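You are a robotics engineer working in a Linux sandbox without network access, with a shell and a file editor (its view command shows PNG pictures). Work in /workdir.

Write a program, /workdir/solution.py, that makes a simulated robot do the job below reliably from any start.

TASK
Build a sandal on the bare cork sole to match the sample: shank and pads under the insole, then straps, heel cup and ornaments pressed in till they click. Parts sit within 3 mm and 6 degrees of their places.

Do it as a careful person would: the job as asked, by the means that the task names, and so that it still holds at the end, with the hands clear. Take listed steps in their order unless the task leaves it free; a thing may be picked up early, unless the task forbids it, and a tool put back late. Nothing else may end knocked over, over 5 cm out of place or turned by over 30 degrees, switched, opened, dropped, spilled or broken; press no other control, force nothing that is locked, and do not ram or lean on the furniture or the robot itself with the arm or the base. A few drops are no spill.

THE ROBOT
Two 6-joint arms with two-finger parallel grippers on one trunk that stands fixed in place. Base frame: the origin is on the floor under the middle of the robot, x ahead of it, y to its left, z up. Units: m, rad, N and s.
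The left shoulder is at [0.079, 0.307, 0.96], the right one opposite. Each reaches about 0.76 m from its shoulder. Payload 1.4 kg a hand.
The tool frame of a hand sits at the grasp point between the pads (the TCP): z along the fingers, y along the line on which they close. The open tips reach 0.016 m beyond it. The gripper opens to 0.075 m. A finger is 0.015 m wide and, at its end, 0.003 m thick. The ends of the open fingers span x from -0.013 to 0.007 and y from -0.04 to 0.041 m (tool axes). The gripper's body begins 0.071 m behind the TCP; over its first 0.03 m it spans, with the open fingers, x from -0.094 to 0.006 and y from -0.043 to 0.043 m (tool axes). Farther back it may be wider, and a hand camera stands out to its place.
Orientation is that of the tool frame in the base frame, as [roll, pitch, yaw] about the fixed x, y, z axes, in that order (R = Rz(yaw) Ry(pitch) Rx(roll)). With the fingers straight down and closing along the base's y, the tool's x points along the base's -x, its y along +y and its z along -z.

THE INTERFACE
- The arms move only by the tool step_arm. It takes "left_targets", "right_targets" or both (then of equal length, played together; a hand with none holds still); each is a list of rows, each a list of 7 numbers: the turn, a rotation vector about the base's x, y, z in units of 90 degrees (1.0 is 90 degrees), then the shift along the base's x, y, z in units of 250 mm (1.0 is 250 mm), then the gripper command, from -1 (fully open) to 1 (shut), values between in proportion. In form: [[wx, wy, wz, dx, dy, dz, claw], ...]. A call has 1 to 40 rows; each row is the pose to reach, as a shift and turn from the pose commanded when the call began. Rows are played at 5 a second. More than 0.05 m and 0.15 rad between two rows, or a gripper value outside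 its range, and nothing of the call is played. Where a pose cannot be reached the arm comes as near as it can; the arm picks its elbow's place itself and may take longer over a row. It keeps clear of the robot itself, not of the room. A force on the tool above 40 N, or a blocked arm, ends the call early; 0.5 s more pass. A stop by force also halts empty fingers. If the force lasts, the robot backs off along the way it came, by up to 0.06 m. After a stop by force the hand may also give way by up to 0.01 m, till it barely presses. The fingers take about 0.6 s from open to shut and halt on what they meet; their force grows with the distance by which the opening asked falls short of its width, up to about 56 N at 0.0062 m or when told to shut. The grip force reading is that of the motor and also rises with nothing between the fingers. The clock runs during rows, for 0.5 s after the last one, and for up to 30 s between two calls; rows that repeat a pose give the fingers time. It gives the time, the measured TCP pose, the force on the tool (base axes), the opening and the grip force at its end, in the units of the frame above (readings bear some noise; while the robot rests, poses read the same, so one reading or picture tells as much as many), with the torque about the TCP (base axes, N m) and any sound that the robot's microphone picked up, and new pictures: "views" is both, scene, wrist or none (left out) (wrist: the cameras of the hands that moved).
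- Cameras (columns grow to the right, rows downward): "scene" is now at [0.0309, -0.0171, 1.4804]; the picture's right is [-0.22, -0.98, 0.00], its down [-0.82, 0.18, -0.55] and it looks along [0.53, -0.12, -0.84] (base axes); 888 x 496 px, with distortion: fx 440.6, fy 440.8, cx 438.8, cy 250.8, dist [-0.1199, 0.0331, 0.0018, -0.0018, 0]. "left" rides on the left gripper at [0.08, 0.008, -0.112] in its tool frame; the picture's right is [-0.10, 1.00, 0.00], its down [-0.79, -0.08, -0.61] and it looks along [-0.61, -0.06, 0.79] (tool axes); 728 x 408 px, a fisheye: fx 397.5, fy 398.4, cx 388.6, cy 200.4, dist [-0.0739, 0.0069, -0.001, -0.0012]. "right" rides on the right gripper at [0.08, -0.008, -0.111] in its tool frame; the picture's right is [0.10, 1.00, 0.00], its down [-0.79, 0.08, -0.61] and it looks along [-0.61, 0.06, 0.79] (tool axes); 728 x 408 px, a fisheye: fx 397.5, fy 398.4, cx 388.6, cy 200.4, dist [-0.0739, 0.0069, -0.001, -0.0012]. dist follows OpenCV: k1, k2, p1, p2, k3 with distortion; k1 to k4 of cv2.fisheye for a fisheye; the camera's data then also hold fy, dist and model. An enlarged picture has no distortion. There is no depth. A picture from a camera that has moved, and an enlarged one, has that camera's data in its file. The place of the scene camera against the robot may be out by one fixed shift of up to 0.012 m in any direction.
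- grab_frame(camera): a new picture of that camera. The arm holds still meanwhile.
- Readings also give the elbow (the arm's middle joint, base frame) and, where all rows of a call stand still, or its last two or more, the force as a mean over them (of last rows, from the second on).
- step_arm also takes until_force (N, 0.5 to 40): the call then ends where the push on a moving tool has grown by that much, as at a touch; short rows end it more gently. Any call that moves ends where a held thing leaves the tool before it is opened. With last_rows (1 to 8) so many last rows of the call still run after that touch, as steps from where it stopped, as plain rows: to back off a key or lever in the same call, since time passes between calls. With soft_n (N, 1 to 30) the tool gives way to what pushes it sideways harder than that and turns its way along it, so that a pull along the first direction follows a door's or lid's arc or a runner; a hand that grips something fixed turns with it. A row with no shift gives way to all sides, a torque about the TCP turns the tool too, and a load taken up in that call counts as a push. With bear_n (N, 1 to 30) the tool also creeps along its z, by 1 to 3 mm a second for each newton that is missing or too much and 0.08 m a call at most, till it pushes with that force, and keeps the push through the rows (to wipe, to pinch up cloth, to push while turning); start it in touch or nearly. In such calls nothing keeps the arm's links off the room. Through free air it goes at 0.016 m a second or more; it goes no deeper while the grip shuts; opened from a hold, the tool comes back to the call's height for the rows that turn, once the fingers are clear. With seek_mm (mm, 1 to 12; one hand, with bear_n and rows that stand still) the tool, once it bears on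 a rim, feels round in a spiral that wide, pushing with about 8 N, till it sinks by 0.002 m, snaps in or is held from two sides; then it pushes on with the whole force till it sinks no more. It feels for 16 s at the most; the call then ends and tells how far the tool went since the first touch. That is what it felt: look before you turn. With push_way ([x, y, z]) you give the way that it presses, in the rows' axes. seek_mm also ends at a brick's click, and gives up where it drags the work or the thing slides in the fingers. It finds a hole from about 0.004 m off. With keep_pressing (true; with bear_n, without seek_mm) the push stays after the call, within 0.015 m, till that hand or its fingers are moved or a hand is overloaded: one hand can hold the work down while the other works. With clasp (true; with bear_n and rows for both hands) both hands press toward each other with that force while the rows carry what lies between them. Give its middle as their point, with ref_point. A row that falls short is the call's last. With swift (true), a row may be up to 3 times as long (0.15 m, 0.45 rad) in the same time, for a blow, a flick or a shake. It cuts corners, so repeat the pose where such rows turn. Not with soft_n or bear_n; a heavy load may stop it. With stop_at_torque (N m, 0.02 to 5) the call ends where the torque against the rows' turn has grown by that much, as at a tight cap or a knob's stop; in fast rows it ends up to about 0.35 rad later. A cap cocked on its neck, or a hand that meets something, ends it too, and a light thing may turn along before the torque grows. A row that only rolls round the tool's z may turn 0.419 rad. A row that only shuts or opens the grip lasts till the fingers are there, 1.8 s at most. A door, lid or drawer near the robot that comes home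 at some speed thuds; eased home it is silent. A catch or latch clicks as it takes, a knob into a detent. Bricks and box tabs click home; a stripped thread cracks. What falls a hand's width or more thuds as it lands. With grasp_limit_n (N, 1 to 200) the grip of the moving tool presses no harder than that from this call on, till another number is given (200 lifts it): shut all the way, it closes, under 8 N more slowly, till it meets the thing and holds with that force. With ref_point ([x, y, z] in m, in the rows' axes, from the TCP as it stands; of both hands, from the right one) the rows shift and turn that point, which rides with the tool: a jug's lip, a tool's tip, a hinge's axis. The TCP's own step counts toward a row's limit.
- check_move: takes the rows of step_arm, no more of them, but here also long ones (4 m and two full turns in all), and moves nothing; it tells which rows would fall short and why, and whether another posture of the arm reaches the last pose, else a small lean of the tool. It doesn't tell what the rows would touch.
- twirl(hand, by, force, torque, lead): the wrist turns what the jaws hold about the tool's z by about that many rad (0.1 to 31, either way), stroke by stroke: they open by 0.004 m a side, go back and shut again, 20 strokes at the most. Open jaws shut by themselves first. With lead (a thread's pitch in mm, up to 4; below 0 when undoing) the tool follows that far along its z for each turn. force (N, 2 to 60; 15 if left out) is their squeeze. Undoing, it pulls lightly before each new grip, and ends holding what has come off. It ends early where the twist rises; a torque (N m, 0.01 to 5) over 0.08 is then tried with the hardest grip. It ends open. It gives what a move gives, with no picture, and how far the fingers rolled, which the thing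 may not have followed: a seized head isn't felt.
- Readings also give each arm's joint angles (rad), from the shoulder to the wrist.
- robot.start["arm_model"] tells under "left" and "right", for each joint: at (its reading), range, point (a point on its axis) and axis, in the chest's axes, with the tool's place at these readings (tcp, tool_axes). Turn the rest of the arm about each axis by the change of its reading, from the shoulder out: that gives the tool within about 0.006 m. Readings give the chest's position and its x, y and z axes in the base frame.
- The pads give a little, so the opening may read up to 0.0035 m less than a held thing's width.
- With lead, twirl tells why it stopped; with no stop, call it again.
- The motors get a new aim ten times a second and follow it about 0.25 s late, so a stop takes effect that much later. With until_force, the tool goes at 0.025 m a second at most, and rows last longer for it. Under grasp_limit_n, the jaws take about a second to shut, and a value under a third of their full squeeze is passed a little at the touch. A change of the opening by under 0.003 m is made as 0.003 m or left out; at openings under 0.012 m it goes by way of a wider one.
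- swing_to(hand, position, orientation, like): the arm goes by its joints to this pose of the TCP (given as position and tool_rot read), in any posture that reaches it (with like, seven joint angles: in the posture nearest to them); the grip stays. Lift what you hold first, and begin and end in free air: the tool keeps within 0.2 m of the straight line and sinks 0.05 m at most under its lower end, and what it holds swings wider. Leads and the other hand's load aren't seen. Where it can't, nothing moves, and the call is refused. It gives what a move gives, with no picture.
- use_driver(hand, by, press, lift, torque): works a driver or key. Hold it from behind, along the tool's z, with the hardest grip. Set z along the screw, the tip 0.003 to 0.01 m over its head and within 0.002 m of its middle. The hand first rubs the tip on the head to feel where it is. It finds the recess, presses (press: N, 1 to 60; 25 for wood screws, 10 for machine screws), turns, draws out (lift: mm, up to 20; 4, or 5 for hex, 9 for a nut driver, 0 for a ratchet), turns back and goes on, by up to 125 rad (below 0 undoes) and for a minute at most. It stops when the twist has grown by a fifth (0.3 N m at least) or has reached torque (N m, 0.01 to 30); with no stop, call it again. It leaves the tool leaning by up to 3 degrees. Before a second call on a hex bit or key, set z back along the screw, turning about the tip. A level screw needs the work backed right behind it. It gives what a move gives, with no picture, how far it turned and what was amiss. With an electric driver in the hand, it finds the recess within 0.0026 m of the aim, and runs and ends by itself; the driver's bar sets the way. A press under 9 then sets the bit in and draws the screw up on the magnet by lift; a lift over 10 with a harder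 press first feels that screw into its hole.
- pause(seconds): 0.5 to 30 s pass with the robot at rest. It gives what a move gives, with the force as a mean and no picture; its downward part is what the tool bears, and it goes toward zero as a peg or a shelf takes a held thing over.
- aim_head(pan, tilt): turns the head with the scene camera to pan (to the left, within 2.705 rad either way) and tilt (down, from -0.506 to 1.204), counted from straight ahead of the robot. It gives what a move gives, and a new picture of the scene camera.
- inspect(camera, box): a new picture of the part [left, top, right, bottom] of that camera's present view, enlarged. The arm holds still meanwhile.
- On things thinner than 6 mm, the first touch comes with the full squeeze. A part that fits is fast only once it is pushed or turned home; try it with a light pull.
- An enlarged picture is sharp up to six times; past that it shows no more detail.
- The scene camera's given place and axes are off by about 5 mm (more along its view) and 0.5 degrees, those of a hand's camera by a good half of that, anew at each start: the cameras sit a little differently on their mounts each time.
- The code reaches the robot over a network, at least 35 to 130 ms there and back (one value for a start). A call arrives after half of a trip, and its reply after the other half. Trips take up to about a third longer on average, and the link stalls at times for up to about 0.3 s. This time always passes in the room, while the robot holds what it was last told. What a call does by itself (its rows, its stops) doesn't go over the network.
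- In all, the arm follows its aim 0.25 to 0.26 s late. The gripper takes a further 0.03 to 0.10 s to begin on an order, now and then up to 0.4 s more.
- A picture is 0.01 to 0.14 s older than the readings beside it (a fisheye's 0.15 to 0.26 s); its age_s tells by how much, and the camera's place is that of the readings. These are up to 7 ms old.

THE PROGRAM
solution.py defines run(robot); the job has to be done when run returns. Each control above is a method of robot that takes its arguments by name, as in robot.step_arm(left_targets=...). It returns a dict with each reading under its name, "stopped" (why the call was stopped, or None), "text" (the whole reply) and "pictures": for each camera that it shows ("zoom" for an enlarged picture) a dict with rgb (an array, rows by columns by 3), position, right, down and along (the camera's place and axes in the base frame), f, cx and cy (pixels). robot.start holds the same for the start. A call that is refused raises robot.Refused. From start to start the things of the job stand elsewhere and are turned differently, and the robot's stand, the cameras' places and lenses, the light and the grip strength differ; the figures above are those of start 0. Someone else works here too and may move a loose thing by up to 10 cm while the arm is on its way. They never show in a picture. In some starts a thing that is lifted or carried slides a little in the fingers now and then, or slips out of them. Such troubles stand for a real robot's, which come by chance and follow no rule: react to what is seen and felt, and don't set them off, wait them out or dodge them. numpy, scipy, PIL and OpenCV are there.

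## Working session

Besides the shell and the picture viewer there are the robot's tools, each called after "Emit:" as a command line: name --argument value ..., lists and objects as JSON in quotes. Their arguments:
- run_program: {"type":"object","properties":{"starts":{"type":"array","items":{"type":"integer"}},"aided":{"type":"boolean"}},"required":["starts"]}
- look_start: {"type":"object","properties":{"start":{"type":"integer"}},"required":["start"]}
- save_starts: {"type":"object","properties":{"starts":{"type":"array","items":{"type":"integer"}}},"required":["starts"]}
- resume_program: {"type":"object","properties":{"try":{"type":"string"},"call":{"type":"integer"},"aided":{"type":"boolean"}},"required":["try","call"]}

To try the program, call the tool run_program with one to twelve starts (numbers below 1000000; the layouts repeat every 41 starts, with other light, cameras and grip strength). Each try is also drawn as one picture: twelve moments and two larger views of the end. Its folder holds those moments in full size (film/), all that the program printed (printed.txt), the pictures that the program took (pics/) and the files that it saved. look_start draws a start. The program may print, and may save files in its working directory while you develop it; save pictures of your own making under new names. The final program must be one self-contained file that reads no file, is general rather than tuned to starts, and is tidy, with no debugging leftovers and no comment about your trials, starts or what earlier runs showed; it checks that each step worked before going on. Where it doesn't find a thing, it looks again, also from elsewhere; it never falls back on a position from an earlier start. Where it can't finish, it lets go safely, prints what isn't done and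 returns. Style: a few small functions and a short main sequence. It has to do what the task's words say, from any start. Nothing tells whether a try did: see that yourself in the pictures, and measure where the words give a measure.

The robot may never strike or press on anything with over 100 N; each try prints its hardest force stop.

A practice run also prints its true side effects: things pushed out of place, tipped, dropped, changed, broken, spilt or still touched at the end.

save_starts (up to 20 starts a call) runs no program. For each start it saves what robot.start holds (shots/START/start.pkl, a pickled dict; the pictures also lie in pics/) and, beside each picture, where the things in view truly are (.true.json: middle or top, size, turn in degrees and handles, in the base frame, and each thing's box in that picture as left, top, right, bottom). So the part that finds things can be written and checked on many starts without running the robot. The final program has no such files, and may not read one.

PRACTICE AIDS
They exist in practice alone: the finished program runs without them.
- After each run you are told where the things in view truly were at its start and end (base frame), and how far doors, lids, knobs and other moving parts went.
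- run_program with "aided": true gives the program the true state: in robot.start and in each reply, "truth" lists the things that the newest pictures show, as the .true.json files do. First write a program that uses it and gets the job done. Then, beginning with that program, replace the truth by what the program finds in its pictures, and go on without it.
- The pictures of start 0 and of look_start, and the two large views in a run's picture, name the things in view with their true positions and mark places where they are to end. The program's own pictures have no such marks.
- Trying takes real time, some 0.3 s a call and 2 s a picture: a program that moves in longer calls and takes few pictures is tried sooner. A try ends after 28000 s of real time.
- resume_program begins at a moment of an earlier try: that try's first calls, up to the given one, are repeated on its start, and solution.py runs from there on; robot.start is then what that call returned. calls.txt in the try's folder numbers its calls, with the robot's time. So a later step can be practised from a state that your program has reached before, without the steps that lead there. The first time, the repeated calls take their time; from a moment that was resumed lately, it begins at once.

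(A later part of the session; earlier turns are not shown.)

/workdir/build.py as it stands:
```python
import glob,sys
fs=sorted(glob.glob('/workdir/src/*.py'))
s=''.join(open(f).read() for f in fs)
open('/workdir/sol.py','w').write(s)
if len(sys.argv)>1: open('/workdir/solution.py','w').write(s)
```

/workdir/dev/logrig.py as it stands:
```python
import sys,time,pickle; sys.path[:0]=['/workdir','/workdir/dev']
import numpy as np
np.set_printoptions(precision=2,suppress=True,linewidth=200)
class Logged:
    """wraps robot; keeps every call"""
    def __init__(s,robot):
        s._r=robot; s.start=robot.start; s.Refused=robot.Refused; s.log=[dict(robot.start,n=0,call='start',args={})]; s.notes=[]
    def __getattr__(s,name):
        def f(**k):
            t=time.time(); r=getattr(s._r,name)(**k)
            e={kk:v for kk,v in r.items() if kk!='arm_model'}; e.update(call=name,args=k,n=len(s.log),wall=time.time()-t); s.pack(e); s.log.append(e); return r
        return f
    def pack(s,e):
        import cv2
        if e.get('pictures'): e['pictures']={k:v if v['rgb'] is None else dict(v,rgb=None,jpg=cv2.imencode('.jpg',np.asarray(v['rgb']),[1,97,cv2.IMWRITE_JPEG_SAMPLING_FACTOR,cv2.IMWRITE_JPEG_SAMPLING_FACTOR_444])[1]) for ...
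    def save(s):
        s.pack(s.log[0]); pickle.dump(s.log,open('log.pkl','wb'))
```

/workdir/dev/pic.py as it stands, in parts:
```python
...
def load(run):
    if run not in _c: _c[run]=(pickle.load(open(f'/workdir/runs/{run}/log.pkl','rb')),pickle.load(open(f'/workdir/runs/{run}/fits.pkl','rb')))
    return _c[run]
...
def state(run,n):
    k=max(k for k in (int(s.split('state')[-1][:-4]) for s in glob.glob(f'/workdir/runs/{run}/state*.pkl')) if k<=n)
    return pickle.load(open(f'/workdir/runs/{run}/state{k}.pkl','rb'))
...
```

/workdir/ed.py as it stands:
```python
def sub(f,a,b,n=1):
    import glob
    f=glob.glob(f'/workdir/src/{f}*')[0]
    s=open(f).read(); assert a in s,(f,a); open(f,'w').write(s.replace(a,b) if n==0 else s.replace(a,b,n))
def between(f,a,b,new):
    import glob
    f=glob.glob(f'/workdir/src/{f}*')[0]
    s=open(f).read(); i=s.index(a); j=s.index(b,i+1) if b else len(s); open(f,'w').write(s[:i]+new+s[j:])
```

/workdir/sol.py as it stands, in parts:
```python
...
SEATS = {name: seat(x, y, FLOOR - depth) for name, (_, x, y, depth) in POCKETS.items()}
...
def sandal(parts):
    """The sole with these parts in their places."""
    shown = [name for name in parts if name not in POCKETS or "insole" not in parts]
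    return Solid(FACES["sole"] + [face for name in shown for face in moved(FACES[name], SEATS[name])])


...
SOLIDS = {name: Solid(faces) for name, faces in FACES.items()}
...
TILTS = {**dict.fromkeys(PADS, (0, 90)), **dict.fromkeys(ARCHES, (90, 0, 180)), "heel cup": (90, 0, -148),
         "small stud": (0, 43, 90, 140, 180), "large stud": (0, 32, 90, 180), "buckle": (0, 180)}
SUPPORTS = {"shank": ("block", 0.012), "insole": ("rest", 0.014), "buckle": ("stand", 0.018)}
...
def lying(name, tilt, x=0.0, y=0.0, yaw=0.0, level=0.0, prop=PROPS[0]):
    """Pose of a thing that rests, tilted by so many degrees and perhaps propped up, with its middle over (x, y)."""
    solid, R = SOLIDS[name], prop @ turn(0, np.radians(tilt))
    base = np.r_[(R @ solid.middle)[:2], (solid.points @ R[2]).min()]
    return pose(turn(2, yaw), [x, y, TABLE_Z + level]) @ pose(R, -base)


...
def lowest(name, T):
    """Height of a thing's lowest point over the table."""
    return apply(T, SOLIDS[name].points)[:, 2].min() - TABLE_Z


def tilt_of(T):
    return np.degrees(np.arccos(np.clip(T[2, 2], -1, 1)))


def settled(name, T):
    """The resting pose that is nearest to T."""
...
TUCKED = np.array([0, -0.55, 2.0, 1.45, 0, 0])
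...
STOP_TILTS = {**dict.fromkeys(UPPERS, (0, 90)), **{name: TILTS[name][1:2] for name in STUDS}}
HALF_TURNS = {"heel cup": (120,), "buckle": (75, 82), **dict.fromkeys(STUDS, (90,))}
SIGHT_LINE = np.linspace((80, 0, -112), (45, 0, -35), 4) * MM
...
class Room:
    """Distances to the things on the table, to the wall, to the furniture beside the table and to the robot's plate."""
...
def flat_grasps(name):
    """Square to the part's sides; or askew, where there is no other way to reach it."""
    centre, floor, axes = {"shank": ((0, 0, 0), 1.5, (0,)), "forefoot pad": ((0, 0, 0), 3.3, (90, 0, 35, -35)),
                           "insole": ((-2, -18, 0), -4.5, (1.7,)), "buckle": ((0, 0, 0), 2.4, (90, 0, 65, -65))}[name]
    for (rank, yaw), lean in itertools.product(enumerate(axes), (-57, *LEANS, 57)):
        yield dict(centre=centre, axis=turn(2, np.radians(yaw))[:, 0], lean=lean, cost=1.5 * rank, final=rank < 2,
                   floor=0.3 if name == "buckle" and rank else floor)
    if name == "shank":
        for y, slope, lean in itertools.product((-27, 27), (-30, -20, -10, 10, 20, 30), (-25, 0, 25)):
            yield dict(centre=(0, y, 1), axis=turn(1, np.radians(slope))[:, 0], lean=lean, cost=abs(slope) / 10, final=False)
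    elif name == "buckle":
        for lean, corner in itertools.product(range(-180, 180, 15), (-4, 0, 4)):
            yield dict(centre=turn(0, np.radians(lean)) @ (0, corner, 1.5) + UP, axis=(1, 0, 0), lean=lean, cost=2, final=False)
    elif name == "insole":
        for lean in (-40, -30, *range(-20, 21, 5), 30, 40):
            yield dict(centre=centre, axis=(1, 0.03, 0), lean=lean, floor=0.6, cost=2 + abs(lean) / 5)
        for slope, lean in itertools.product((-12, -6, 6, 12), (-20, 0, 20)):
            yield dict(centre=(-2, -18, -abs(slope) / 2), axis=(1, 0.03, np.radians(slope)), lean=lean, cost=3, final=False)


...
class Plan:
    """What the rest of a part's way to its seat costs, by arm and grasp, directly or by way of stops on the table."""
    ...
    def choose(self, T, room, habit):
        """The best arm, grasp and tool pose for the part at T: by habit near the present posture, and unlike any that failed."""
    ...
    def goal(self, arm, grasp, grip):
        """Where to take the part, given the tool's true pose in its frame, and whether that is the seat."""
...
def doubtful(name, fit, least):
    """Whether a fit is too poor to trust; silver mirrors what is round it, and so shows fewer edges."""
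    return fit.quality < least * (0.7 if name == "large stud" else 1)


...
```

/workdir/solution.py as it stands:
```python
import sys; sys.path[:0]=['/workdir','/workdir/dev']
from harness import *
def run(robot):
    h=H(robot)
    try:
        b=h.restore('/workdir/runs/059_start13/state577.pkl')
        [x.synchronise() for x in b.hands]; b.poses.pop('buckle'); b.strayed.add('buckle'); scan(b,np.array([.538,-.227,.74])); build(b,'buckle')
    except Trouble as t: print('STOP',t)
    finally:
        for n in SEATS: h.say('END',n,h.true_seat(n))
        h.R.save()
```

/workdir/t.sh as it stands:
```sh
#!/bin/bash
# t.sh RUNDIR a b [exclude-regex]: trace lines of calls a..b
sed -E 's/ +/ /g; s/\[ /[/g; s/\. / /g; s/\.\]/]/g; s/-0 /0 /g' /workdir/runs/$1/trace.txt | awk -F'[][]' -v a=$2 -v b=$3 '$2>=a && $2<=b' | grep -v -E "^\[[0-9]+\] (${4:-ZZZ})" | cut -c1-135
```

View /workdir/v/m.png

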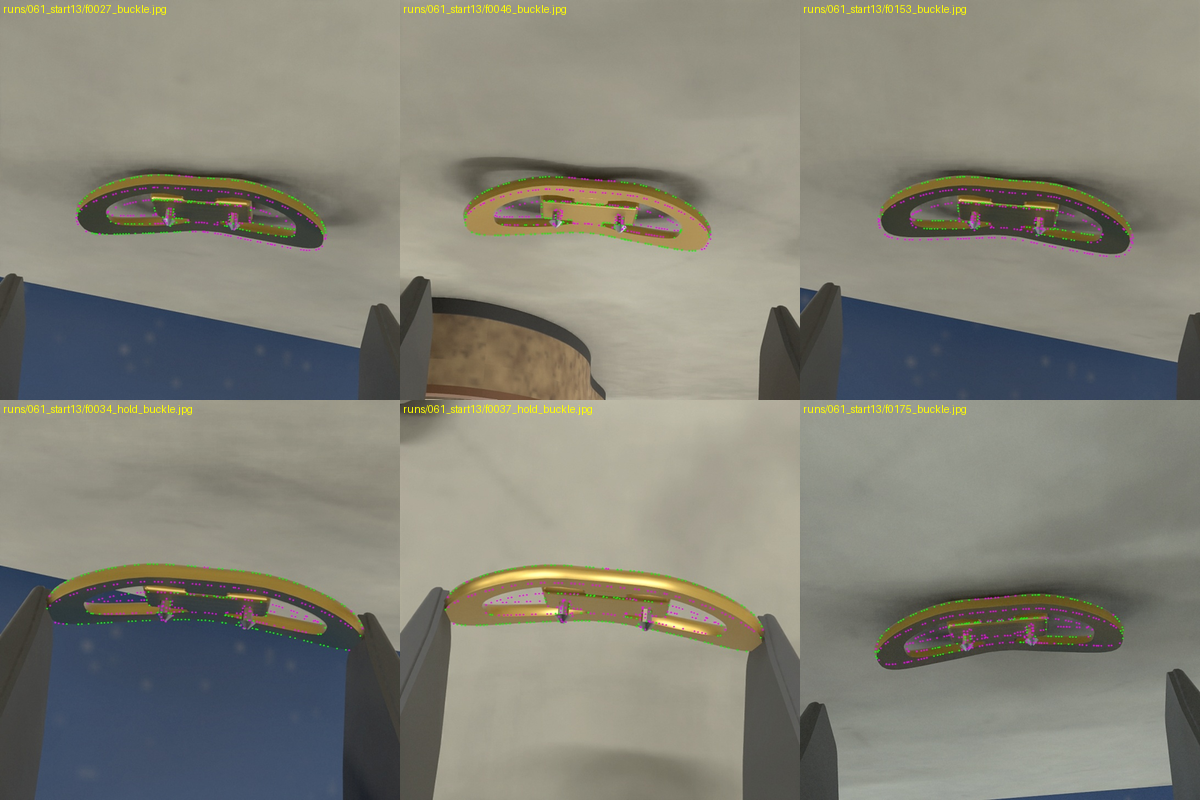

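```bash
cd /workdir/dev; cat > ht.py <<'E'
from pic import *
import sol
st=state('059_start13',577)
class A(Arm):
    failed=()
    def __init__(s,side): super().__init__(side); s.joints=TUCKED.copy()
ARMS=[A('left'),A('right')]
P={k:v for k,v in st['poses'].items() if k!='buckle'}
room=Room(st['table'],[(sandal(st['built']) if k=='sole' else SOLIDS[k],T) for k,T in P.items()])
for tilts in ((74,),(68,74),(60,)):
  sol.HALF_TURNS['buckle']=tilts
  for x,y,yaw in ((.38,-.375,.1),(.368,-.21,1.2),(.554,-.17,.5),(.33,.1,2.5)):
    T=lying('buckle',180,x,y,yaw); plan=Plan(ARMS,'buckle',T,P['sole']@SEATS['buckle'],room); txt=''
    try:
        for k in range(4):
            a,g,tool=plan.choose(T,room,0); goal,done=plan.goal(a,g,g.T)
            txt+=f' | {a.side[0]} lean {np.degrees(np.arccos(-tool[2,2])):.0f}>{np.degrees(np.arccos(-(goal@g.T)[2,2])):.0f} x{np.sign(tool[2,0]):.0f} tilt {tilt_of(goal):.0f} drop {lowest("buckle",goal)*1e3:.1f}'
            T=settled('buckle',goal)
            if done: break
    except Trouble as e: txt+=' FAIL '+str(e)
    print(tilts,txt)
E
python3 ht.py
```

```text
(74,)  FAIL no hand can get at the buckle
(74,)  FAIL no hand can get at the buckle
(74,)  FAIL no hand can get at the buckle
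(74,)  FAIL no hand can get at the buckle
(68, 74)  FAIL no hand can get at the buckle
(68, 74)  FAIL no hand can get at the buckle
(68, 74)  FAIL no hand can get at the buckle
(68, 74)  FAIL no hand can get at the buckle
(60,)  FAIL no hand can get at the buckle
(60,)  FAIL no hand can get at the buckle
(60,)  FAIL no hand can get at the buckle
(60,)  FAIL no hand can get at the buckle
```

```bash
cd /workdir; python3 - <<'E'
from ed import *
sub('40','"buckle": (0, 180)}','"buckle": (0, 90, 180)}')
sub('60','"buckle": (75, 82)','"buckle": (74,)')
sub('60',"itertools.product(range(-180, 180, 15), (-4, 0, 4)):","itertools.product((*range(-180, 180, 15), -130, 130), (-4, 0, 4)):")
sub('70','''    """Whether a fit is too poor to trust; silver mirrors what is round it, and so shows fewer edges."""
    return fit.quality < least * (0.7 if name == "large stud" else 1)''','''    """Whether a fit is too poor to trust; silver and the buckle's back mirror what is round them, and so show fewer edges."""
    return fit.quality < least * (0.7 if name == "large stud" or name == "buckle" and fit.T[2, 2] < 0.3 else 1)''')
E
python3 build.py; cd dev; sed -i 's/for tilts in ((74,),(68,74),(60,)):/for tilts in ((74,),):/' ht.py; python3 ht.py
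```

```text
(74,)  | r lean 50>47 x-1 tilt 83 drop 13.0 | r lean 50>40 x1 tilt 0 drop 78.1
(74,)  | l lean 50>47 x-1 tilt 83 drop 13.0 | r lean 40>50 x-1 tilt 0 drop 78.1
(74,)  FAIL no hand can get at the buckle
(74,)  | r lean 50>47 x-1 tilt 83 drop 13.0 | r lean 50>40 x1 tilt 0 drop 78.1
```

```bash
cd /workdir; python3 - <<'E'
from ed import *
sub('60','"buckle": (74,)','"buckle": (74, 180)')
E
python3 build.py; cd dev; sed -i 's/for tilts in ((74,),):/for tilts in ((74,180),):/' ht.py; python3 ht.py
```

```text
(74, 180)  | r lean 50>47 x-1 tilt 83 drop 13.0 | r lean 50>40 x1 tilt 0 drop 78.1
(74, 180)  | l lean 50>47 x-1 tilt 83 drop 13.0 | r lean 40>50 x-1 tilt 0 drop 78.1
(74, 180)  | r lean 15>15 x1 tilt 180 drop 0.0 | l lean 50>47 x-1 tilt 83 drop 13.0 | r lean 40>50 x-1 tilt 0 drop 78.1
(74, 180)  | r lean 50>47 x-1 tilt 83 drop 13.0 | r lean 50>40 x1 tilt 0 drop 78.1
```

Emit:
resume_program --try "059_start13" --call 597 --aided true

```text
start 13: the program ran to its end; ended at 1389 s after 120 calls; force stops 0; side effects: none; picture: runs/062_start13/film.png
truly, at the start (base frame, m): cork sole middle [0.45, 0.01, 0.757], turned -180.0 degrees; shoe shank middle [0.412, 0.35, 0.755], turned 168.0 degrees; heel pad middle [0.517, 0.468, 0.744], turned 97.0 degrees; forefoot pad middle [0.382, 0.458, 0.744], turned 74.0 degrees; leather insole middle [0.292, 0.415, 0.756], turned -177.0 degrees; heel cup middle [0.449, -0.325, 0.763], turned -26.0 degrees; toe strap middle [0.244, -0.272, 0.749], turned -128.0 degrees; wide strap middle [0.308, -0.05, 0.757], turned -153.0 degrees; instep strap middle [0.346, -0.315, 0.753], turned -78.0 degrees; small dome stud middle [0.237, -0.201, 0.747], turned -56.0 degrees; sandal buckle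 middle [0.545, -0.224, 0.762], turned 176.0 degrees; large dome stud middle [0.307, -0.169, 0.747], turned -120.0 degrees; ornament stand middle [0.508, -0.222, 0.749], turned -94.0 degrees; finished sandal middle [0.576, 0.125, 0.795], turned -179.0 degrees; shank block middle [0.412, 0.35, 0.746], turned -102.0 degrees; sample sign middle [0.59, -0.105, 0.765], turned -90.0 degrees
truly, at the end (base frame, m): cork sole middle [0.449, 0.011, 0.757], turned -179.0 degrees; leather insole middle [0.449, 0.01, 0.773], turned -180.0 degrees; heel cup middle [0.449, 0.11, 0.793], turned -180.0 degrees; toe strap middle [0.447, -0.063, 0.782], turned 1.0 degrees; wide strap middle [0.451, -0.019, 0.791], turned 1.0 degrees; instep strap middle [0.451, 0.033, 0.802], turned 1.0 degrees; small dome stud middle [0.447, -0.063, 0.802], turned -144.0 degrees; sandal buckle middle [0.451, -0.019, 0.818], turned 1.0 degrees; large dome stud middle [0.307, -0.169, 0.747], turned -120.0 degrees; sample sign middle [0.59, -0.105, 0.765], turned -90.0 degrees; finished sandal middle [0.576, 0.125, 0.795], turned -179.0 degrees; ornament stand middle [0.509, -0.231, 0.749], turned -96.0 degrees; insole rest middle [0.292, 0.417, 0.747], turned -87.0 degrees; shank block middle [0.412, 0.35, 0.746], turned -102.0 degrees
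```

```bash
cd /workdir; ./t.sh 062_start13 0 400 "sole|evenness|sign|large|small|at grasp|sample|rest|block|felt|aim|carrier|END" | grep -v "{}" | head -50;  cd dev; cat > trk.py <<'E'
from pic import *
L,F=load(sys.argv[1]); last=None
for n,e in enumerate(L):
    if e.get('call')=='inspect':
        t=[(t['centre'],t['tilt']) for t in e.get('truth') or [] if sys.argv[2] in t['name']]
        if t and t!=last: print(n,*t[0],end=' | '); last=t
print()
E
python3 trk.py 062_start13 buckle | cut -c1-600;  python3 trk.py 062_start13 stand
```

```text
[4] stand r q 0.97 n 459 [2.7 -16.2 0.5 -0.2 -0.8 -1.9]
[4] scan [53.8 -22.7 74 ] {'buckle': array([547., -191., 745])}
[6] buckle r q 0.67 n 168 [0 7.3 -1.7 -0.9 -0.3 -0.4]
[6] stand r q 0.79 n 430 [0.2 5.4 -1.9 -0.6 0.2 0.3]
[8] buckle r q 1.00 n 21 [-0.1 1.7 0 0.2 0.6 1.9]
[10] buckle r q 0.94 n 17 [-0.7 1 0.7 -0.4 -0.3 -0.3]
[14] gripped buckle 53.900000000000006 55.869608470813006 29.5
[16] hold buckle r q 0.63 n 350 [0 -1 0.4 -1.8 2 -1 ]
[19] hold buckle r q 0.67 n 353 [0.2 -0.3 1.3 0 -0.4 -0.3]
[20] put down [1.4 0 0.7 2.4 -0.4 1.2]
[26] buckle r q 0.67 n 260 [-5.2 14.5 -26.2 80.2 -99.2 123.8]
[26] stand r q 0.92 n 401 [3.1 -2.8 -3.8 -0.3 0.4 -0.3]
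[28] buckle r q 0.51 n 238 [0.1 -0.5 1.4 2.3 2 -0.2]
[30] gripped buckle 53.900000000000006 55.869608470813006 27.6
[32] hold buckle r q 0.55 n 375 [-0.5 0.7 -0.2 -1.5 0.1 -0.3]
[35] hold buckle r q 0.57 n 373 [-0.2 -0.3 0 -0.1 0.1 0.1]
[36] put down [3.4 1.3 5 6.8 -5.7 -8.4]
[43] buckle l q 0.70 n 265 [-2.9 -0.1 -0.3 -0.6 1.6 0 ]
[45] buckle l q 0.67 n 254 [-1.7 -2.7 1.2 0 -0.1 0.3]
[48] gripped buckle 53.8 55.869608470813006 29.8
[50] hold buckle l q 0.60 n 352 [0.2 -0.3 -0.2 -1.8 1.7 -0.7]
[53] hold buckle l q 0.61 n 351 [0.1 -0.1 -0.5 0.3 0 0.2]
[54] put down [0.1 -0.1 -2.4 7.7 -3.6 -2.1]
[61] buckle r q 0.70 n 269 [-1.8 -14.9 -6.1 46 117.4 122.5]
[63] buckle r q 0.60 n 251 [-0.2 -0.9 1.7 1.6 1.4 3.5]
[65] buckle r q 0.65 n 259 [-1.8 0.8 -0.2 -0.1 -0.1 0.2]
[70] gripped buckle 53.8 55.869608470813006 29.3
[72] hold buckle r q 0.65 n 357 [0.1 -0.2 0.8 -1.6 2.1 -0.3]
[75] hold buckle r q 0.67 n 352 [0.2 -0.3 0.8 -0.3 0 0 ]
[76] put down [-0.6 -0.3 0.5 -0.7 9.6 2.1]
[82] buckle r q 0.59 n 358 [12.4 -12.4 -33.1 81 -97.8 -127.4]
[82] stand r q 0.91 n 371 [-0.3 1.1 -3.4 -0.3 0.3 0.2]
[85] buckle r q 0.82 n 390 [-1.5 1.8 0.9 -0.8 0.9 0.3]
[92] gripped buckle 26.9 28.13954755588368 30.1
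[94] hold buckle r q 0.87 n 609 [0.5 0.5 0.1 0.1 0 0.7]
[96] hold buckle r q 0.86 n 602 [0.5 0 -0.5 -0.4 0.1 -0.1]
[98] hold buckle r q 0.84 n 607 [0.7 0 -0.6 -0.4 -0.1 -0.1]
[100] hold buckle r q 0.84 n 605 [0.6 0 -0.5 -0.5 0 0 ]
[102] hold buckle r q 0.86 n 604 [0.6 0 -0.5 -0.4 0 -0.1]
[104] hold buckle r q 0.85 n 607 [0.7 0 -0.6 -0.4 -0.1 -0.1]
[105] landed [-0.9 -0.5 -2.8 -0.1 0.2 0 ]
[107] down [-0.7 -0.4 -2.6 0.1 0.3 0.1] TRUE [-1.1 -0.9 -1.8] yaw -1.0 tilt 0
[111] home 0.794006309148265
[111] part buckle r q 0.79 n 389 [0.5 -0.1 0.6 -0.1 1.2 -0.2]
[111] unseated 1.3194090681324646
[114] over [0.1 -1 4.1 -2 0.7 -2.4] [-0.3 0 -0.9]
[116] pressed 12 [-0.4 1.2 0 0.2 0 0.2] [-0.4, -0.5, 11.3] 0 TRUE [-0.1 0.1 2.1] yaw 0.0 tilt 0
[117] pressed 19 [-1.8 0.5 -1.8 0 0.5 0.2] [-0.2, -1.2, 18.7] 0 TRUE [-0.1 0.1 2.1] yaw 0.0 tilt 0
[118] pressed 24 [-4 -1.5 -5.2 -0.3 1 0.2] [0.5, -0.1, 23.0] 1 TRUE [-0.1 0.1 1.1] yaw 0.0 tilt 0
4 [0.554, -0.187, 0.744] 180 | 16 [0.552, -0.187, 0.769] 179 | 19 [0.326, -0.269, 0.785] 87 | 26 [0.321, -0.253, 0.744] 180 | 32 [0.324, -0.251, 0.772] 180 | 35 [0.371, 0.194, 0.759] 177 | 43 [0.374, 0.198, 0.744] 180 | 50 [0.372, 0.199, 0.772] 179 | 53 [0.327, 0.115, 0.784] 88 | 61 [0.319, 0.095, 0.744] 180 | 72 [0.32, 0.098, 0.772] 178 | 75 [0.327, -0.27, 0.786] 87 | 82 [0.336, -0.281, 0.744] 0 | 94 [0.338, -0.281, 0.771] 1 | 96 [0.45, -0.023, 0.835] 1 | 98 [0.452, -0.019, 0.828] 2 | 100 [0.453, -0.018, 0.828] 2 | 102 [0.452, -0.019, 0.827] 2 | 104 [0.452, -0.019, 0.828] 2 | 107 [0.45, -0.02
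4 [0.509, -0.231, 0.749] 0 | 
```

```bash
cd /workdir && ls && wc -l src/*.py && cat full.sh sum.sh t.sh build.py
```

```text
__pycache__
bak
build.py
dev
ed.py
full.sh
lg.py
mont.py
pics
runs
shots
sol.py
solution.py
src
src_046
start0
sum.sh
t.sh
tr.sh
v
   219 src/10_geom.py
   198 src/20_models.py
   188 src/30_vision.py
   231 src/40_find.py
   199 src/50_arm.py
   356 src/60_plan.py
   274 src/70_bench.py
   139 src/80_work.py
   228 src/85_fit.py
    91 src/90_main.py
  2123 total
cd /workdir; python3 build.py; cat > solution.py <<'F'
import sys; sys.path[:0]=['/workdir','/workdir/dev']
from harness import full
def run(robot): full(robot)
F
#!/bin/bash
# summary of runs with prefix $1
for d in /workdir/runs/$1*; do echo "== $(basename $d) $(grep -h WALL $d/trace.txt) built $(grep -c BUILT $d/trace.txt) landings $(grep -c '] down' $d/trace.txt) picks $(grep -c gripped $d/trace.txt) strokes $(grep -c 'stroke 0.8' $d/trace.txt)"; grep -h -E "TROUBLE" $d/trace.txt | cut -c1-110 | head -${2:-8}; grep -h -E "\] END" $d/trace.txt | python3 -c "
import sys,re
for l in sys.stdin:
    m=re.search(r'END (.*) TRUE \[(.*)\] yaw (.*) tilt (.*)',l)
    if not m: print('   ?',l.strip()); continue
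    v=[float(x) for x in m[2].split()]
    if sum(x*x for x in v)**.5>2.6 or float(m[4])>3 or abs(float(m[3]))>3 and 'stud' not in m[1] and m[1]!='heel pad': print('   OFF',m[1],v,m[3],m[4],end=';')
print()"; done
#!/bin/bash
# t.sh RUNDIR a b [exclude-regex]: trace lines of calls a..b
sed -E 's/ +/ /g; s/\[ /[/g; s/\. / /g; s/\.\]/]/g; s/-0 /0 /g' /workdir/runs/$1/trace.txt | awk -F'[][]' -v a=$2 -v b=$3 '$2>=a && $2<=b' | grep -v -E "^\[[0-9]+\] (${4:-ZZZ})" | cut -c1-135
import glob,sys
fs=sorted(glob.glob('/workdir/src/*.py'))
s=''.join(open(f).read() for f in fs)
open('/workdir/sol.py','w').write(s)
if len(sys.argv)>1: open('/workdir/solution.py','w').write(s)
```

```bash
cd /workdir && cat src/90_main.py src/85_fit.py
```

```text
# ---------------------------------------------------------------- the job

def locate(bench, name, near=None, overall=True):
    """Finds a thing: close to where it was last, then from the head, then all over the table with the hands' cameras."""
    if near is not None and name not in bench.poses:
        scan(bench, np.r_[np.clip(near[:2, 3], bench.table[0] + 0.05, bench.table[1] - 0.05), TABLE_Z])
    if overall and name not in bench.poses:
        survey(bench)
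    grid = [np.r_[bench.table[0] + (x, y), TABLE_Z] for y in np.linspace(0.14, 1.06, 6) for x in (0.1, 0.3)]
    neighbour = bench.poses.get(SUPPORTS.get(name, ("stand",))[0]) if near is None else near
    for spot in sorted(grid, key=lambda spot: 0 if neighbour is None else np.linalg.norm(spot - neighbour[:3, 3])):
        if name not in bench.poses:
            scan(bench, spot)
    if name not in bench.poses:
        raise Missing(f"the {name} is nowhere to be seen")


def lies_home(bench, name, T):
    """Whether an inlay that was seen at T is down in its hollow."""
    seats = bench.poses["sole"] @ SEATS[name] @ twins_of(name)
    return T is not None and min(unseated(name, T, place) for place in seats) < (DEPTHS[name] + 1) / 2 * MM


def build(bench, name):
    """Installs one part, and starts on it afresh after any mishap."""
    last, before = None, len(bench.rig.clicks)
    for hand in bench.hands:
        hand.tried, hand.failed = [], []
    for tries in range(10):
        try:
            locate(bench, name, last, overall=tries % 3 != 2)
            if "sole" in bench.strayed:
                survey(bench)
                bench.strayed.remove("sole")
            return install(bench, name)
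        except MISHAPS as trouble:
            print(f"{name}: {trouble}")
            trace("TROUBLE", trouble)
            if isinstance(trouble, Missing) and tries > 1:
                break
        clicked = name not in INLAYS and bench.rig.clicked(before)
        for hand in bench.hands:
            hand.tried, hand.failed = [], [*hand.failed, *hand.tried]
            if hand.held:
                empty(bench, hand, clicked)
        last = bench.poses.pop(name, last)
        if clicked or tries and name in INLAYS and lies_home(bench, name, last):
            return
        bench.strayed.add(name)
    raise Trouble(f"the {name} could not be fitted")


def secure(bench):
    """Presses the ornaments, and their straps with them, once more if a part was heard to come loose."""
    for name, hand in itertools.product(CARRIERS, bench.hands):
        if sum(bench.rig.clicks) < len(UPPERS) + len(CARRIERS):
            with contextlib.suppress(Trouble):
                press_home(bench, hand, name)
    if sum(bench.rig.clicks) < len(UPPERS) + len(CARRIERS):
        print("A part came loose again and could not be pressed home.")


def prepare(bench):
    """Learns where the table and all things are, and where the hands truly are."""
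    for hand in bench.hands:
        hand.synchronise()
    survey(bench)
    locate(bench, "sole")
    calibrate(bench)
    for name in wanted(bench):
        with contextlib.suppress(Trouble):
            locate(bench, name, overall=False)


def run(robot):
    bench = Bench(robot)
    try:
        prepare(bench)
        for name in SEATS:
            build(bench, name)
            bench.built += (name,)
            bench.poses.pop(name, None)
            trace("built", name)
        secure(bench)
    except MISHAPS as trouble:
        print(f"Stopped: {trouble}. Not fitted: {', '.join(loose(bench))}.")
    for hand in bench.hands:
        with contextlib.suppress(*MISHAPS):
            bench.park(hand)


# ---------------------------------------------------------------- fitting the parts

DEPTHS = {**dict.fromkeys(SEATS, TAB), **{name: pocket[3] for name, pocket in POCKETS.items()}, "insole": TOP - FLOOR, **PINS}
SEARCH = [(0, 0), (0, 0), (1.3, 0), (-1.3, 0), (0, 0), (2.6, 0), (-2.6, 0), (0, 1.2), (0, -1.2), (0, 0), (3.9, 0), (-3.9, 0)]
RANGE_DOUBTS = {"insole": 0.0007, "shank": 0.002}
FORCES = (12, 19, 24, 28, 32, 35)
SHOULDER, WRIST_JOINTS = np.array([0, 1, 0, 0, 0, 0]), np.array([0, 0, 0, 1, 1, 1])


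def look_at_seat(bench, hand, name):
    T = bench.poses["sole"] @ SEATS[name]
    around = np.array(list(itertools.product((-0.05, 0.05), (-0.05, 0.05), (0.005,))))
    return hand.look(np.r_[apply(T, np.r_[around, few(SOLIDS[name].points)]), hand.tool[None, :3, 3]])


def sight_seat(bench, hand, picture, name):
    """Measures the sole in a picture, unless the held part hides it, and gives the pose in which the part belongs."""
    T, solid, others = bench.poses["sole"], bench.solid("sole"), bench.in_view(hand, "sole")
    prior = belief(T, T @ SEATS[name], [0.004, 0.004, 0.002, 0.01, 0.01, 0.02])
    fit = best_fit((Fit([(picture, others)], solid, T, prior, reaches(picture, T @ SEATS[name], first),
                        swung(picture, solid, T, reach, others[-2:]), 1500)
                    for reach, first in ((0.01, 4), (0.003, 8), (0.02, 4))), 0.8)
    trace("sole", hand, picture, solid, fit, T, others)
    if fit.quality > 0.45:
        bench.poses["sole"] = fit.T
    elif fit.seen > 60:
        bench.strayed.add("sole")
        raise Trouble("the sole is not where it was")
    if name not in CARRIERS:
        return bench.poses["sole"] @ SEATS[name]
    T, solid = bench.poses["sole"] @ SEATS[CARRIERS[name]], CLOSE_UP[CARRIERS[name]]
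    others.append((sandal(tuple(part for part in bench.built if part != CARRIERS[name])), bench.poses["sole"]))
    fit = Fit([(picture, others)], solid, T, [0.0004] * 3 + [0.015, 0.005, 0.01], reaches(picture, T, 2))
    trace("carrier", hand, picture, solid, fit, T, others)
    return fit.T @ inv(SEATS[CARRIERS[name]]) @ SEATS[name]


def sight_held(bench, hand):
    """Measures the held part and its seat in one picture."""
    picture = look_at_seat(bench, hand, hand.held)
    check_hold(bench, hand, picture)
    return sight_seat(bench, hand, picture, hand.held)


def span_of(name):
    return 0 if name in ROUND else 0.007 if name == "buckle" else 0.8 * SOLIDS[name].high[:2].max()


def miss_of(name, off):
    """The farthest sideways shift of a part's mating points, for this gap between two poses."""
    return np.hypot(*off[:2]) + span_of(name) * abs(off[5])


def mouth_of(hand, seat_pose):
    """The pose at which the held part, or else the fingertips, come down on the rim of its place."""
    below = max(0, -apply(inv(hand.hold), tips(hand.width))[:, 2].min())
    return raised(seat_pose, DEPTHS[hand.held] * MM + below)


def line_up(bench, hand, twin, aside):
    """Aims the held part with the wrist, so that the shoulder alone will lower it into its place.
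    Gives the pose at the mouth of that, and the turn of the joints for each metre of rise."""
    name = hand.held
    for tries in range(12):
        mouth = shift(aside) @ mouth_of(hand, sight_held(bench, hand) @ twin)
        joints, T = hand.joints, hand.tool @ hand.hold
        J, off = hand.jacobian(joints, T[:3, 3]), gap(mouth, T)
        weights = np.array([1, 1, 1, 0.01, 0.01, span_of(name) + 0.005])
        step = np.linalg.lstsq(J * (SHOULDER + WRIST_JOINTS) * weights[:, None], off * weights, rcond=None)[0]
        tilt, miss = np.hypot(*(off - J @ step)[3:5]), miss_of(name, off - J[:, 1] * off[2] / J[2, 1])
        trace("aim", off * [1e3, 1e3, 1e3, 57, 57, 57], f"miss {miss * 1e3:.1f} tilt {tilt * 57:.1f}")
        ready = -off[2] < 8 * MM and tilt * (span_of(name) + 0.03) < (1.2 + 0.15 * tries) * MM
        if ready and miss < (0.6 + 0.1 * tries) * MM:
            return mouth, SHOULDER / J[2, 1]
        if ready and -step[1] * J[2, 1] > 1.5 * MM and -off[2] > 1 * MM:
            hand.go(joints + step * WRIST_JOINTS)
        else:
            hand.go(hand.inverse(mouth @ inv(hand.hold))[0] + SHOULDER * 4.5 * MM / J[2, 1], pace=0.01)
    raise Trouble(f"the {name} cannot be lined up")


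def set_in(bench, hand, twin):
    """Lowers the held part into the mouth of its place. While it lands beside that, tries along and across the line of sight."""
    name = hand.held
    bench.travel(hand, hand.inverse(raised(mouth_of(hand, bench.poses["sole"] @ SEATS[name] @ twin), 0.012) @ inv(hand.hold))[0])
    sight, higher = unit((hand.tool @ hand.hold - hand.tool @ hand.mount)[:3, 3] * [1, 1, 0]), 0
    for tries, (along, across) in enumerate(SEARCH):
        aside = (along * sight + across * np.cross(UP, sight)) * MM * (name not in INLAYS)
        mouth, rise = line_up(bench, hand, twin, aside + higher * UP)
        level_with = hand.joints + rise * gap(mouth, hand.tool @ hand.hold)[2]
        hand.go(level_with - 3.5 * MM * rise, pace=0.002, free=False)
        if name not in INLAYS:
            trace("landed", gap(hand.tool @ hand.hold, mouth) * [1e3, 1e3, 1e3, 57, 57, 57])
            hand.push(raised(mouth, -0.002) @ inv(hand.hold), mouth[:3, 3], -5 * UP)
        mouth = mouth_of(hand, sight_seat(bench, hand, look_at_seat(bench, hand, name), name) @ twin)
        off = gap(mouth, hand.tool @ hand.hold)
        trace("down", -off * [1e3, 1e3, 1e3, 57, 57, 57])
        if off[2] > min(1.6, 0.35 * DEPTHS[name]) * MM or name in INLAYS and miss_of(name, off) < (0.9 + 0.1 * tries) * MM:
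            return mouth
        higher = np.clip(-off[2] - 0.5 * MM, 0, 4 * MM)
        hand.push(hand.tool, mouth[:3, 3], 0 * UP, 1)
        hand.go(level_with + (4.5 * MM + higher) * rise, pace=0.004)
    raise Trouble(f"the {name} does not go in")


def bear_down(hand, tool, point, forces):
    """Presses on a point, harder and harder until there is a click."""
    before = len(hand.rig.clicks)
    for force in forces:
        hand.push(tool, point, -force * UP, 3)
        trace("pressed", force, gap(hand.tool, tool) * [1e3, 1e3, 1e3, 57, 57, 57], hand.reading("ft_force"), sum(hand.rig.clicks[before:]))
        if hand.rig.clicked(before):
            break
    hand.push(tool, point, -2 * UP, 3)


def tipped(name, T):
    """Poses of an inlay that has caught on one side of its hollow."""
    rise = DEPTHS[name] * MM / 2
    for way in turn(2, np.arange(8) * np.pi / 4)[:, 0]:
        slope = 3 * rise / np.ptp(apply(T, SOLIDS[name].points) @ way)
        yield nudged(T, np.r_[0.002 * way + rise * UP, slope * np.cross(way, UP)])


def sight_part(bench, hand, name, guess, twin, favour):
    """Measures a part that was left in its place, with some favour for its being seated: gives its pose and its seat.
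    Its range from the camera is in some doubt."""
    guess, picture = inv(bench.poses["sole"]) @ guess, look_at_seat(bench, hand, name)
    bench.poses[name] = bench.poses["sole"] @ SEATS[name]
    seat_pose, solid, others = sight_seat(bench, hand, picture, name) @ twin, SOLIDS[name], bench.in_view(hand, name)

    def fitted(T, spread):
        prior = belief(T, T, spread * np.r_[1, 1, 1, 1 / solid.high[[1, 0]], 1 / solid.radius])
        return Fit([(picture, others)], solid, T, prior, reaches(picture, T, 2.5))

    fit = fitted(seat_pose, 0.0005)
    if fit.quality < (0.95 if name == "shank" else 0.85):
        guesses = [seat_pose, bench.poses["sole"] @ guess, *(tipped(name, seat_pose) if name in INLAYS else ())]
        trace("home", fit.quality)
        fit = max(fit, *(fitted(T, 0.002) for T in guesses), key=lambda f: f.quality + favour * (f is fit))
    trace("part " + name, hand, picture, solid, fit, seat_pose, others)
    if doubtful(name, fit, 0.5):
        raise Trouble(f"the {name} is not at its place")
    ray, doubt = unit(fit.T[:3, 3] - picture.T[:3, 3]), RANGE_DOUBTS.get(name, 0.005)
    bench.poses[name] = shift(ray * np.clip((seat_pose - fit.T)[:3, 3] @ ray, -doubt, doubt)) @ fit.T
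    return bench.poses[name], seat_pose


def fingertip_at(bench, hand, name, point, edge):
    """The best pose of the closed hand for pressing down on a point, so many mm toward the lower edge of its end."""
    turns = [turn(2, yaw) @ turn(1, np.pi + lean) for yaw in np.radians(range(0, 360, 15)) for lean in np.radians(range(-45, 46, 5))]
    tools = np.array([pose(R, point - R @ [-edge * MM * np.clip(5 * R[2, 0], -1, 1), 0, 17.2 * MM]) for R in turns])
    costs = posture_costs(hand, bench.room(name), raised(tools, 0.012), 0) + 2 * np.abs(tools[:, 2, 0])
    costs += 0.5 * np.abs(hand.inverse(tools)[0] - hand.joints).max(1)
    if np.isinf(costs.min()):
        raise Trouble("there is no room for a fingertip")
    return tools[costs.argmin()]


def press_home(bench, hand, name):
    """Presses on the top of a part with the closed fingertips."""
    point = top_of(name, bench.poses["sole"] @ SEATS[name])
    tool, hand.opening = shift(-point) @ fingertip_at(bench, hand, name, point, 4.5), 0
    bench.travel(hand, hand.inverse(shift(point + 0.014 * UP) @ tool)[0])
    point = top_of(name, sight_seat(bench, hand, look_at_seat(bench, hand, name), name))
    tool = shift(point) @ tool
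    hand.reach(raised(tool, 0.006))
    trace("over", gap(hand.tool, tool) * 1e3, tool[2, :3])
    hand.reach(raised(tool, -0.002), free=False)
    bear_down(hand, tool, point, FORCES)
    hand.reach(raised(tool, 0.01), raised(tool, 0.025))


def stroke(bench, hand, name, T, seat_pose):
    """Presses on an inlay with the closed fingertips and draws it toward its place."""
    top, way = top_of(name, T), ((seat_pose - T)[:3, 3] + 0.01 * T[:3, 2]) * [1, 1, 0]
    back, tool = hand.joints, fingertip_at(bench, hand, name, top, 7.7)
    hand.grip(0)
    hand.reach(raised(tool, 0.02), raised(tool, 0.006))
    hand.reach(raised(tool, -0.003), free=False)
    start = hand.tool
    for drag in (0.8, 1.3, 1.7, 2.1):
        hand.push(shift(way - 0.002 * UP) @ start, top, drag * unit(way) - 2.5 * UP, 1)
        trace("stroke", drag, (hand.tool - start)[:3, 3] * 1e3)
        if (hand.tool - start)[:3, 3] @ unit(way) > np.linalg.norm(way) + 1.5 * MM:
            break
    hand.push(hand.tool, top, -6 * UP)
    hand.push(hand.tool, top, 0 * UP, 1)
    hand.go(hand.inverse(raised(hand.tool, 0.012))[0], back, pace=0.02)


def fit_in(bench, hand, twin):
    """Puts the held part into its place, and sees that it sits there and, unless it is an inlay, has clicked."""
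    name, before = hand.held, len(bench.rig.clicks)
    mouth = set_in(bench, hand, twin)
    if name in UPPERS and not bench.rig.clicked(before):
        hand.grip(0, grasp_limit_n=30 if name in ARCHES else 45)
        middle = mouth @ seat(0, CUP_MIDDLE if name == "heel cup" else 0, 0)
        bear_down(hand, raised(mouth, -DEPTHS[name] * MM) @ inv(hand.hold), middle[:3, 3], FORCES[:5])
    T = let_go(hand)
    for tries in range(7 if name in INLAYS else 5):
        if name not in INLAYS and bench.rig.clicked(before):
            return
        T, seat_pose = sight_part(bench, hand, name, T, twin, 0.08 + 0.03 * tries * (name in ROUND))
        trace("unseated", unseated(name, T, seat_pose) * 1e3)
        if name in INLAYS and unseated(name, T, seat_pose) < (1.8 + 0.1 * tries) * MM:
            return
        if name in INLAYS:
            stroke(bench, hand, name, T, seat_pose)
        elif unseated(name, T, seat_pose) < 0.008 and name != "heel cup" and tries < 4:
            press_home(bench, hand, name)
        else:
            break
    raise Trouble(f"the {name} does not sit right")


def install(bench, name):
    """Takes a part to its place, by way of the table if it has to be turned or handed over."""
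    plan = Plan(bench.hands, name, bench.poses[name], bench.poses["sole"] @ SEATS[name], bench.room(name))
    for _ in range(5):
        hand = pick(bench, name, plan)
        goal, seated = plan.goal(hand, hand.grasp, inv(hand.hold))
        if seated:
            return fit_in(bench, hand, inv(plan.seats[0]) @ goal)
        put_down(bench, hand, goal)
    raise Trouble(f"the {name} cannot be brought to its place")
```

```bash
cd /workdir && cp -r src bak/src_063 && ./full.sh && cat solution.py && cat dev/harness.py
```

```text
import sys; sys.path[:0]=['/workdir','/workdir/dev']
from harness import full
def run(robot): full(robot)
import sys,time,pickle,os; sys.path[:0]=['/workdir','/workdir/dev']
import sol
from sol import *
from logrig import Logged
np.set_printoptions(precision=1,suppress=True,linewidth=200)
U=np.array([1e3]*3+[57.3]*3)
class H:
    def __init__(s,robot):
        s.R=Logged(robot); s.out=open('trace.txt','w'); s.fits=[]; s.t0=time.time(); sol.trace=s.trace; s.bench=None; s.current=None
    def say(s,*a):
        with np.printoptions(precision=1,suppress=True): print(f'[{len(s.R.log)-1}]',*a,flush=True,file=s.out)
    def trace(s,what,*a):
        if a and isinstance(a[0],Hand) and len(a)>3 and isinstance(a[3],Fit):
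            hand,p,solid,fit,T=a[:5]; others=a[5] if len(a)>5 else ()
            o=Outline(p,solid,fit.T,others,700); im=(255*(p.rgb/255.)**.7).astype(np.uint8)
            if len(o.points):
                off,pw=o.measure(p,3)
                for x,u,b in zip(o.pixels,off,pw): cv2.circle(im,tuple((x*16).astype(int)),16,(0,255,0) if abs(u)<1.5 and b>.3 else (255,0,255),-1,cv2.LINE_AA,4)
            n=len(s.R.log)-1; cv2.imwrite(f'f{n:04d}_{what.replace(" ","_")}.jpg',im[...,::-1])
            s.fits.append((n,what,{k:v for k,v in p.__dict__.items() if k not in('rgb','blurs')},fit.T,T,hand.tool,hand.width)); pickle.dump(s.fits,open('fits.pkl','wb'))
            s.say(what,hand.side[0],f'q {fit.quality:.2f} n {fit.seen}',gap(fit.T,T)*U)
        elif what=='built': s.say('BUILT',*a,s.true_seat(a[0])); s.check(a[0])
        elif what in('touch','down','aim','pressed'): s.say(what,*a,s.true_seat(s.current,what!='pressed'))
        elif what=='gripped': s.current=a[0]; s.say(what,*a)
        else: s.say(what,*a)
    def true_seat(s,name,mouth=False):
        from tf import TRUE
        tr=s.truth()
        if 'cork sole' not in tr: return ''
        k=[x for kk,x in tr.items() if kk.startswith(TRUE.get(name,name))]
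        if not k: return ''
        S=lying('sole',0,*tr['cork sole']['centre'][:2],np.radians(tr['cork sole']['yaw']))
        return f"TRUE {((np.array(k[0]['centre'])-middle_of(name,S@SEATS[name]))*1e3-UP*DEPTHS[name]*mouth).round(1)} yaw {(k[0]['yaw']-tr['cork sole']['yaw']+90)%180-90} tilt {k[0]['tilt']}"
    def check(s,tag=''):
        b=s.bench; st=dict(table=b.table,poses=b.poses,built=b.built,correction=b.correction,strayed=b.strayed,hands=[{k:v for k,v in h.__dict__.items() if k!='rig'} for h in b.hands])
        n=len(s.R.log)-1; pickle.dump(st,open(f'state{n}.pkl','wb')); s.say('CHECKPOINT',tag,'t',b.rig.readings['time_s'],'wall',round(time.time()-s.t0))
    def restore(s,path):
        st=pickle.load(open(path,'rb')); b=s.bench=Bench.__new__(Bench); b.rig=Rig(s.R); b.hands=[]
        for d in st.pop('hands'):
            h=Hand.__new__(Hand); h.__dict__.update(dict(tried=[],failed=[],hold=None),**d); h.rig=b.rig; h.nominal=Arm(h.side); b.hands.append(h)
        b.strayed=set(); b.__dict__.update(st); return b
    def truth(s):
        d={}
        for e in s.R.log:
            for t in e.get('truth') or []: d[t['name']]=t
        return d
    def compare(s):
        from tf import TRUE
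        np.set_printoptions(precision=1)
        tr=s.truth(); out=[]
        for n,T in s.bench.poses.items():
            k=[x for kk,x in tr.items() if kk.startswith(TRUE.get(n,n))]
            if k: out.append(f"{n[:6]} {(middle_of(n,T)-k[0]['centre'])*1e3}")
        s.say(' '.join(out))

def full(robot):
    h=H(robot); B=sol.Bench
    def bench(r): h.bench=B(r); return h.bench
    sol.Bench=bench; cal=sol.calibrate
    def calibrate(b): cal(b); h.compare(); h.check('calibrated')
    sol.calibrate=calibrate
    try: sol.run(h.R)
    finally:
        for n in SEATS: h.say('END',n,h.true_seat(n))
        h.say('WALL',round(time.time()-h.t0),'MB',__import__('resource').getrusage(0).ru_maxrss//1024); h.R.save()
```

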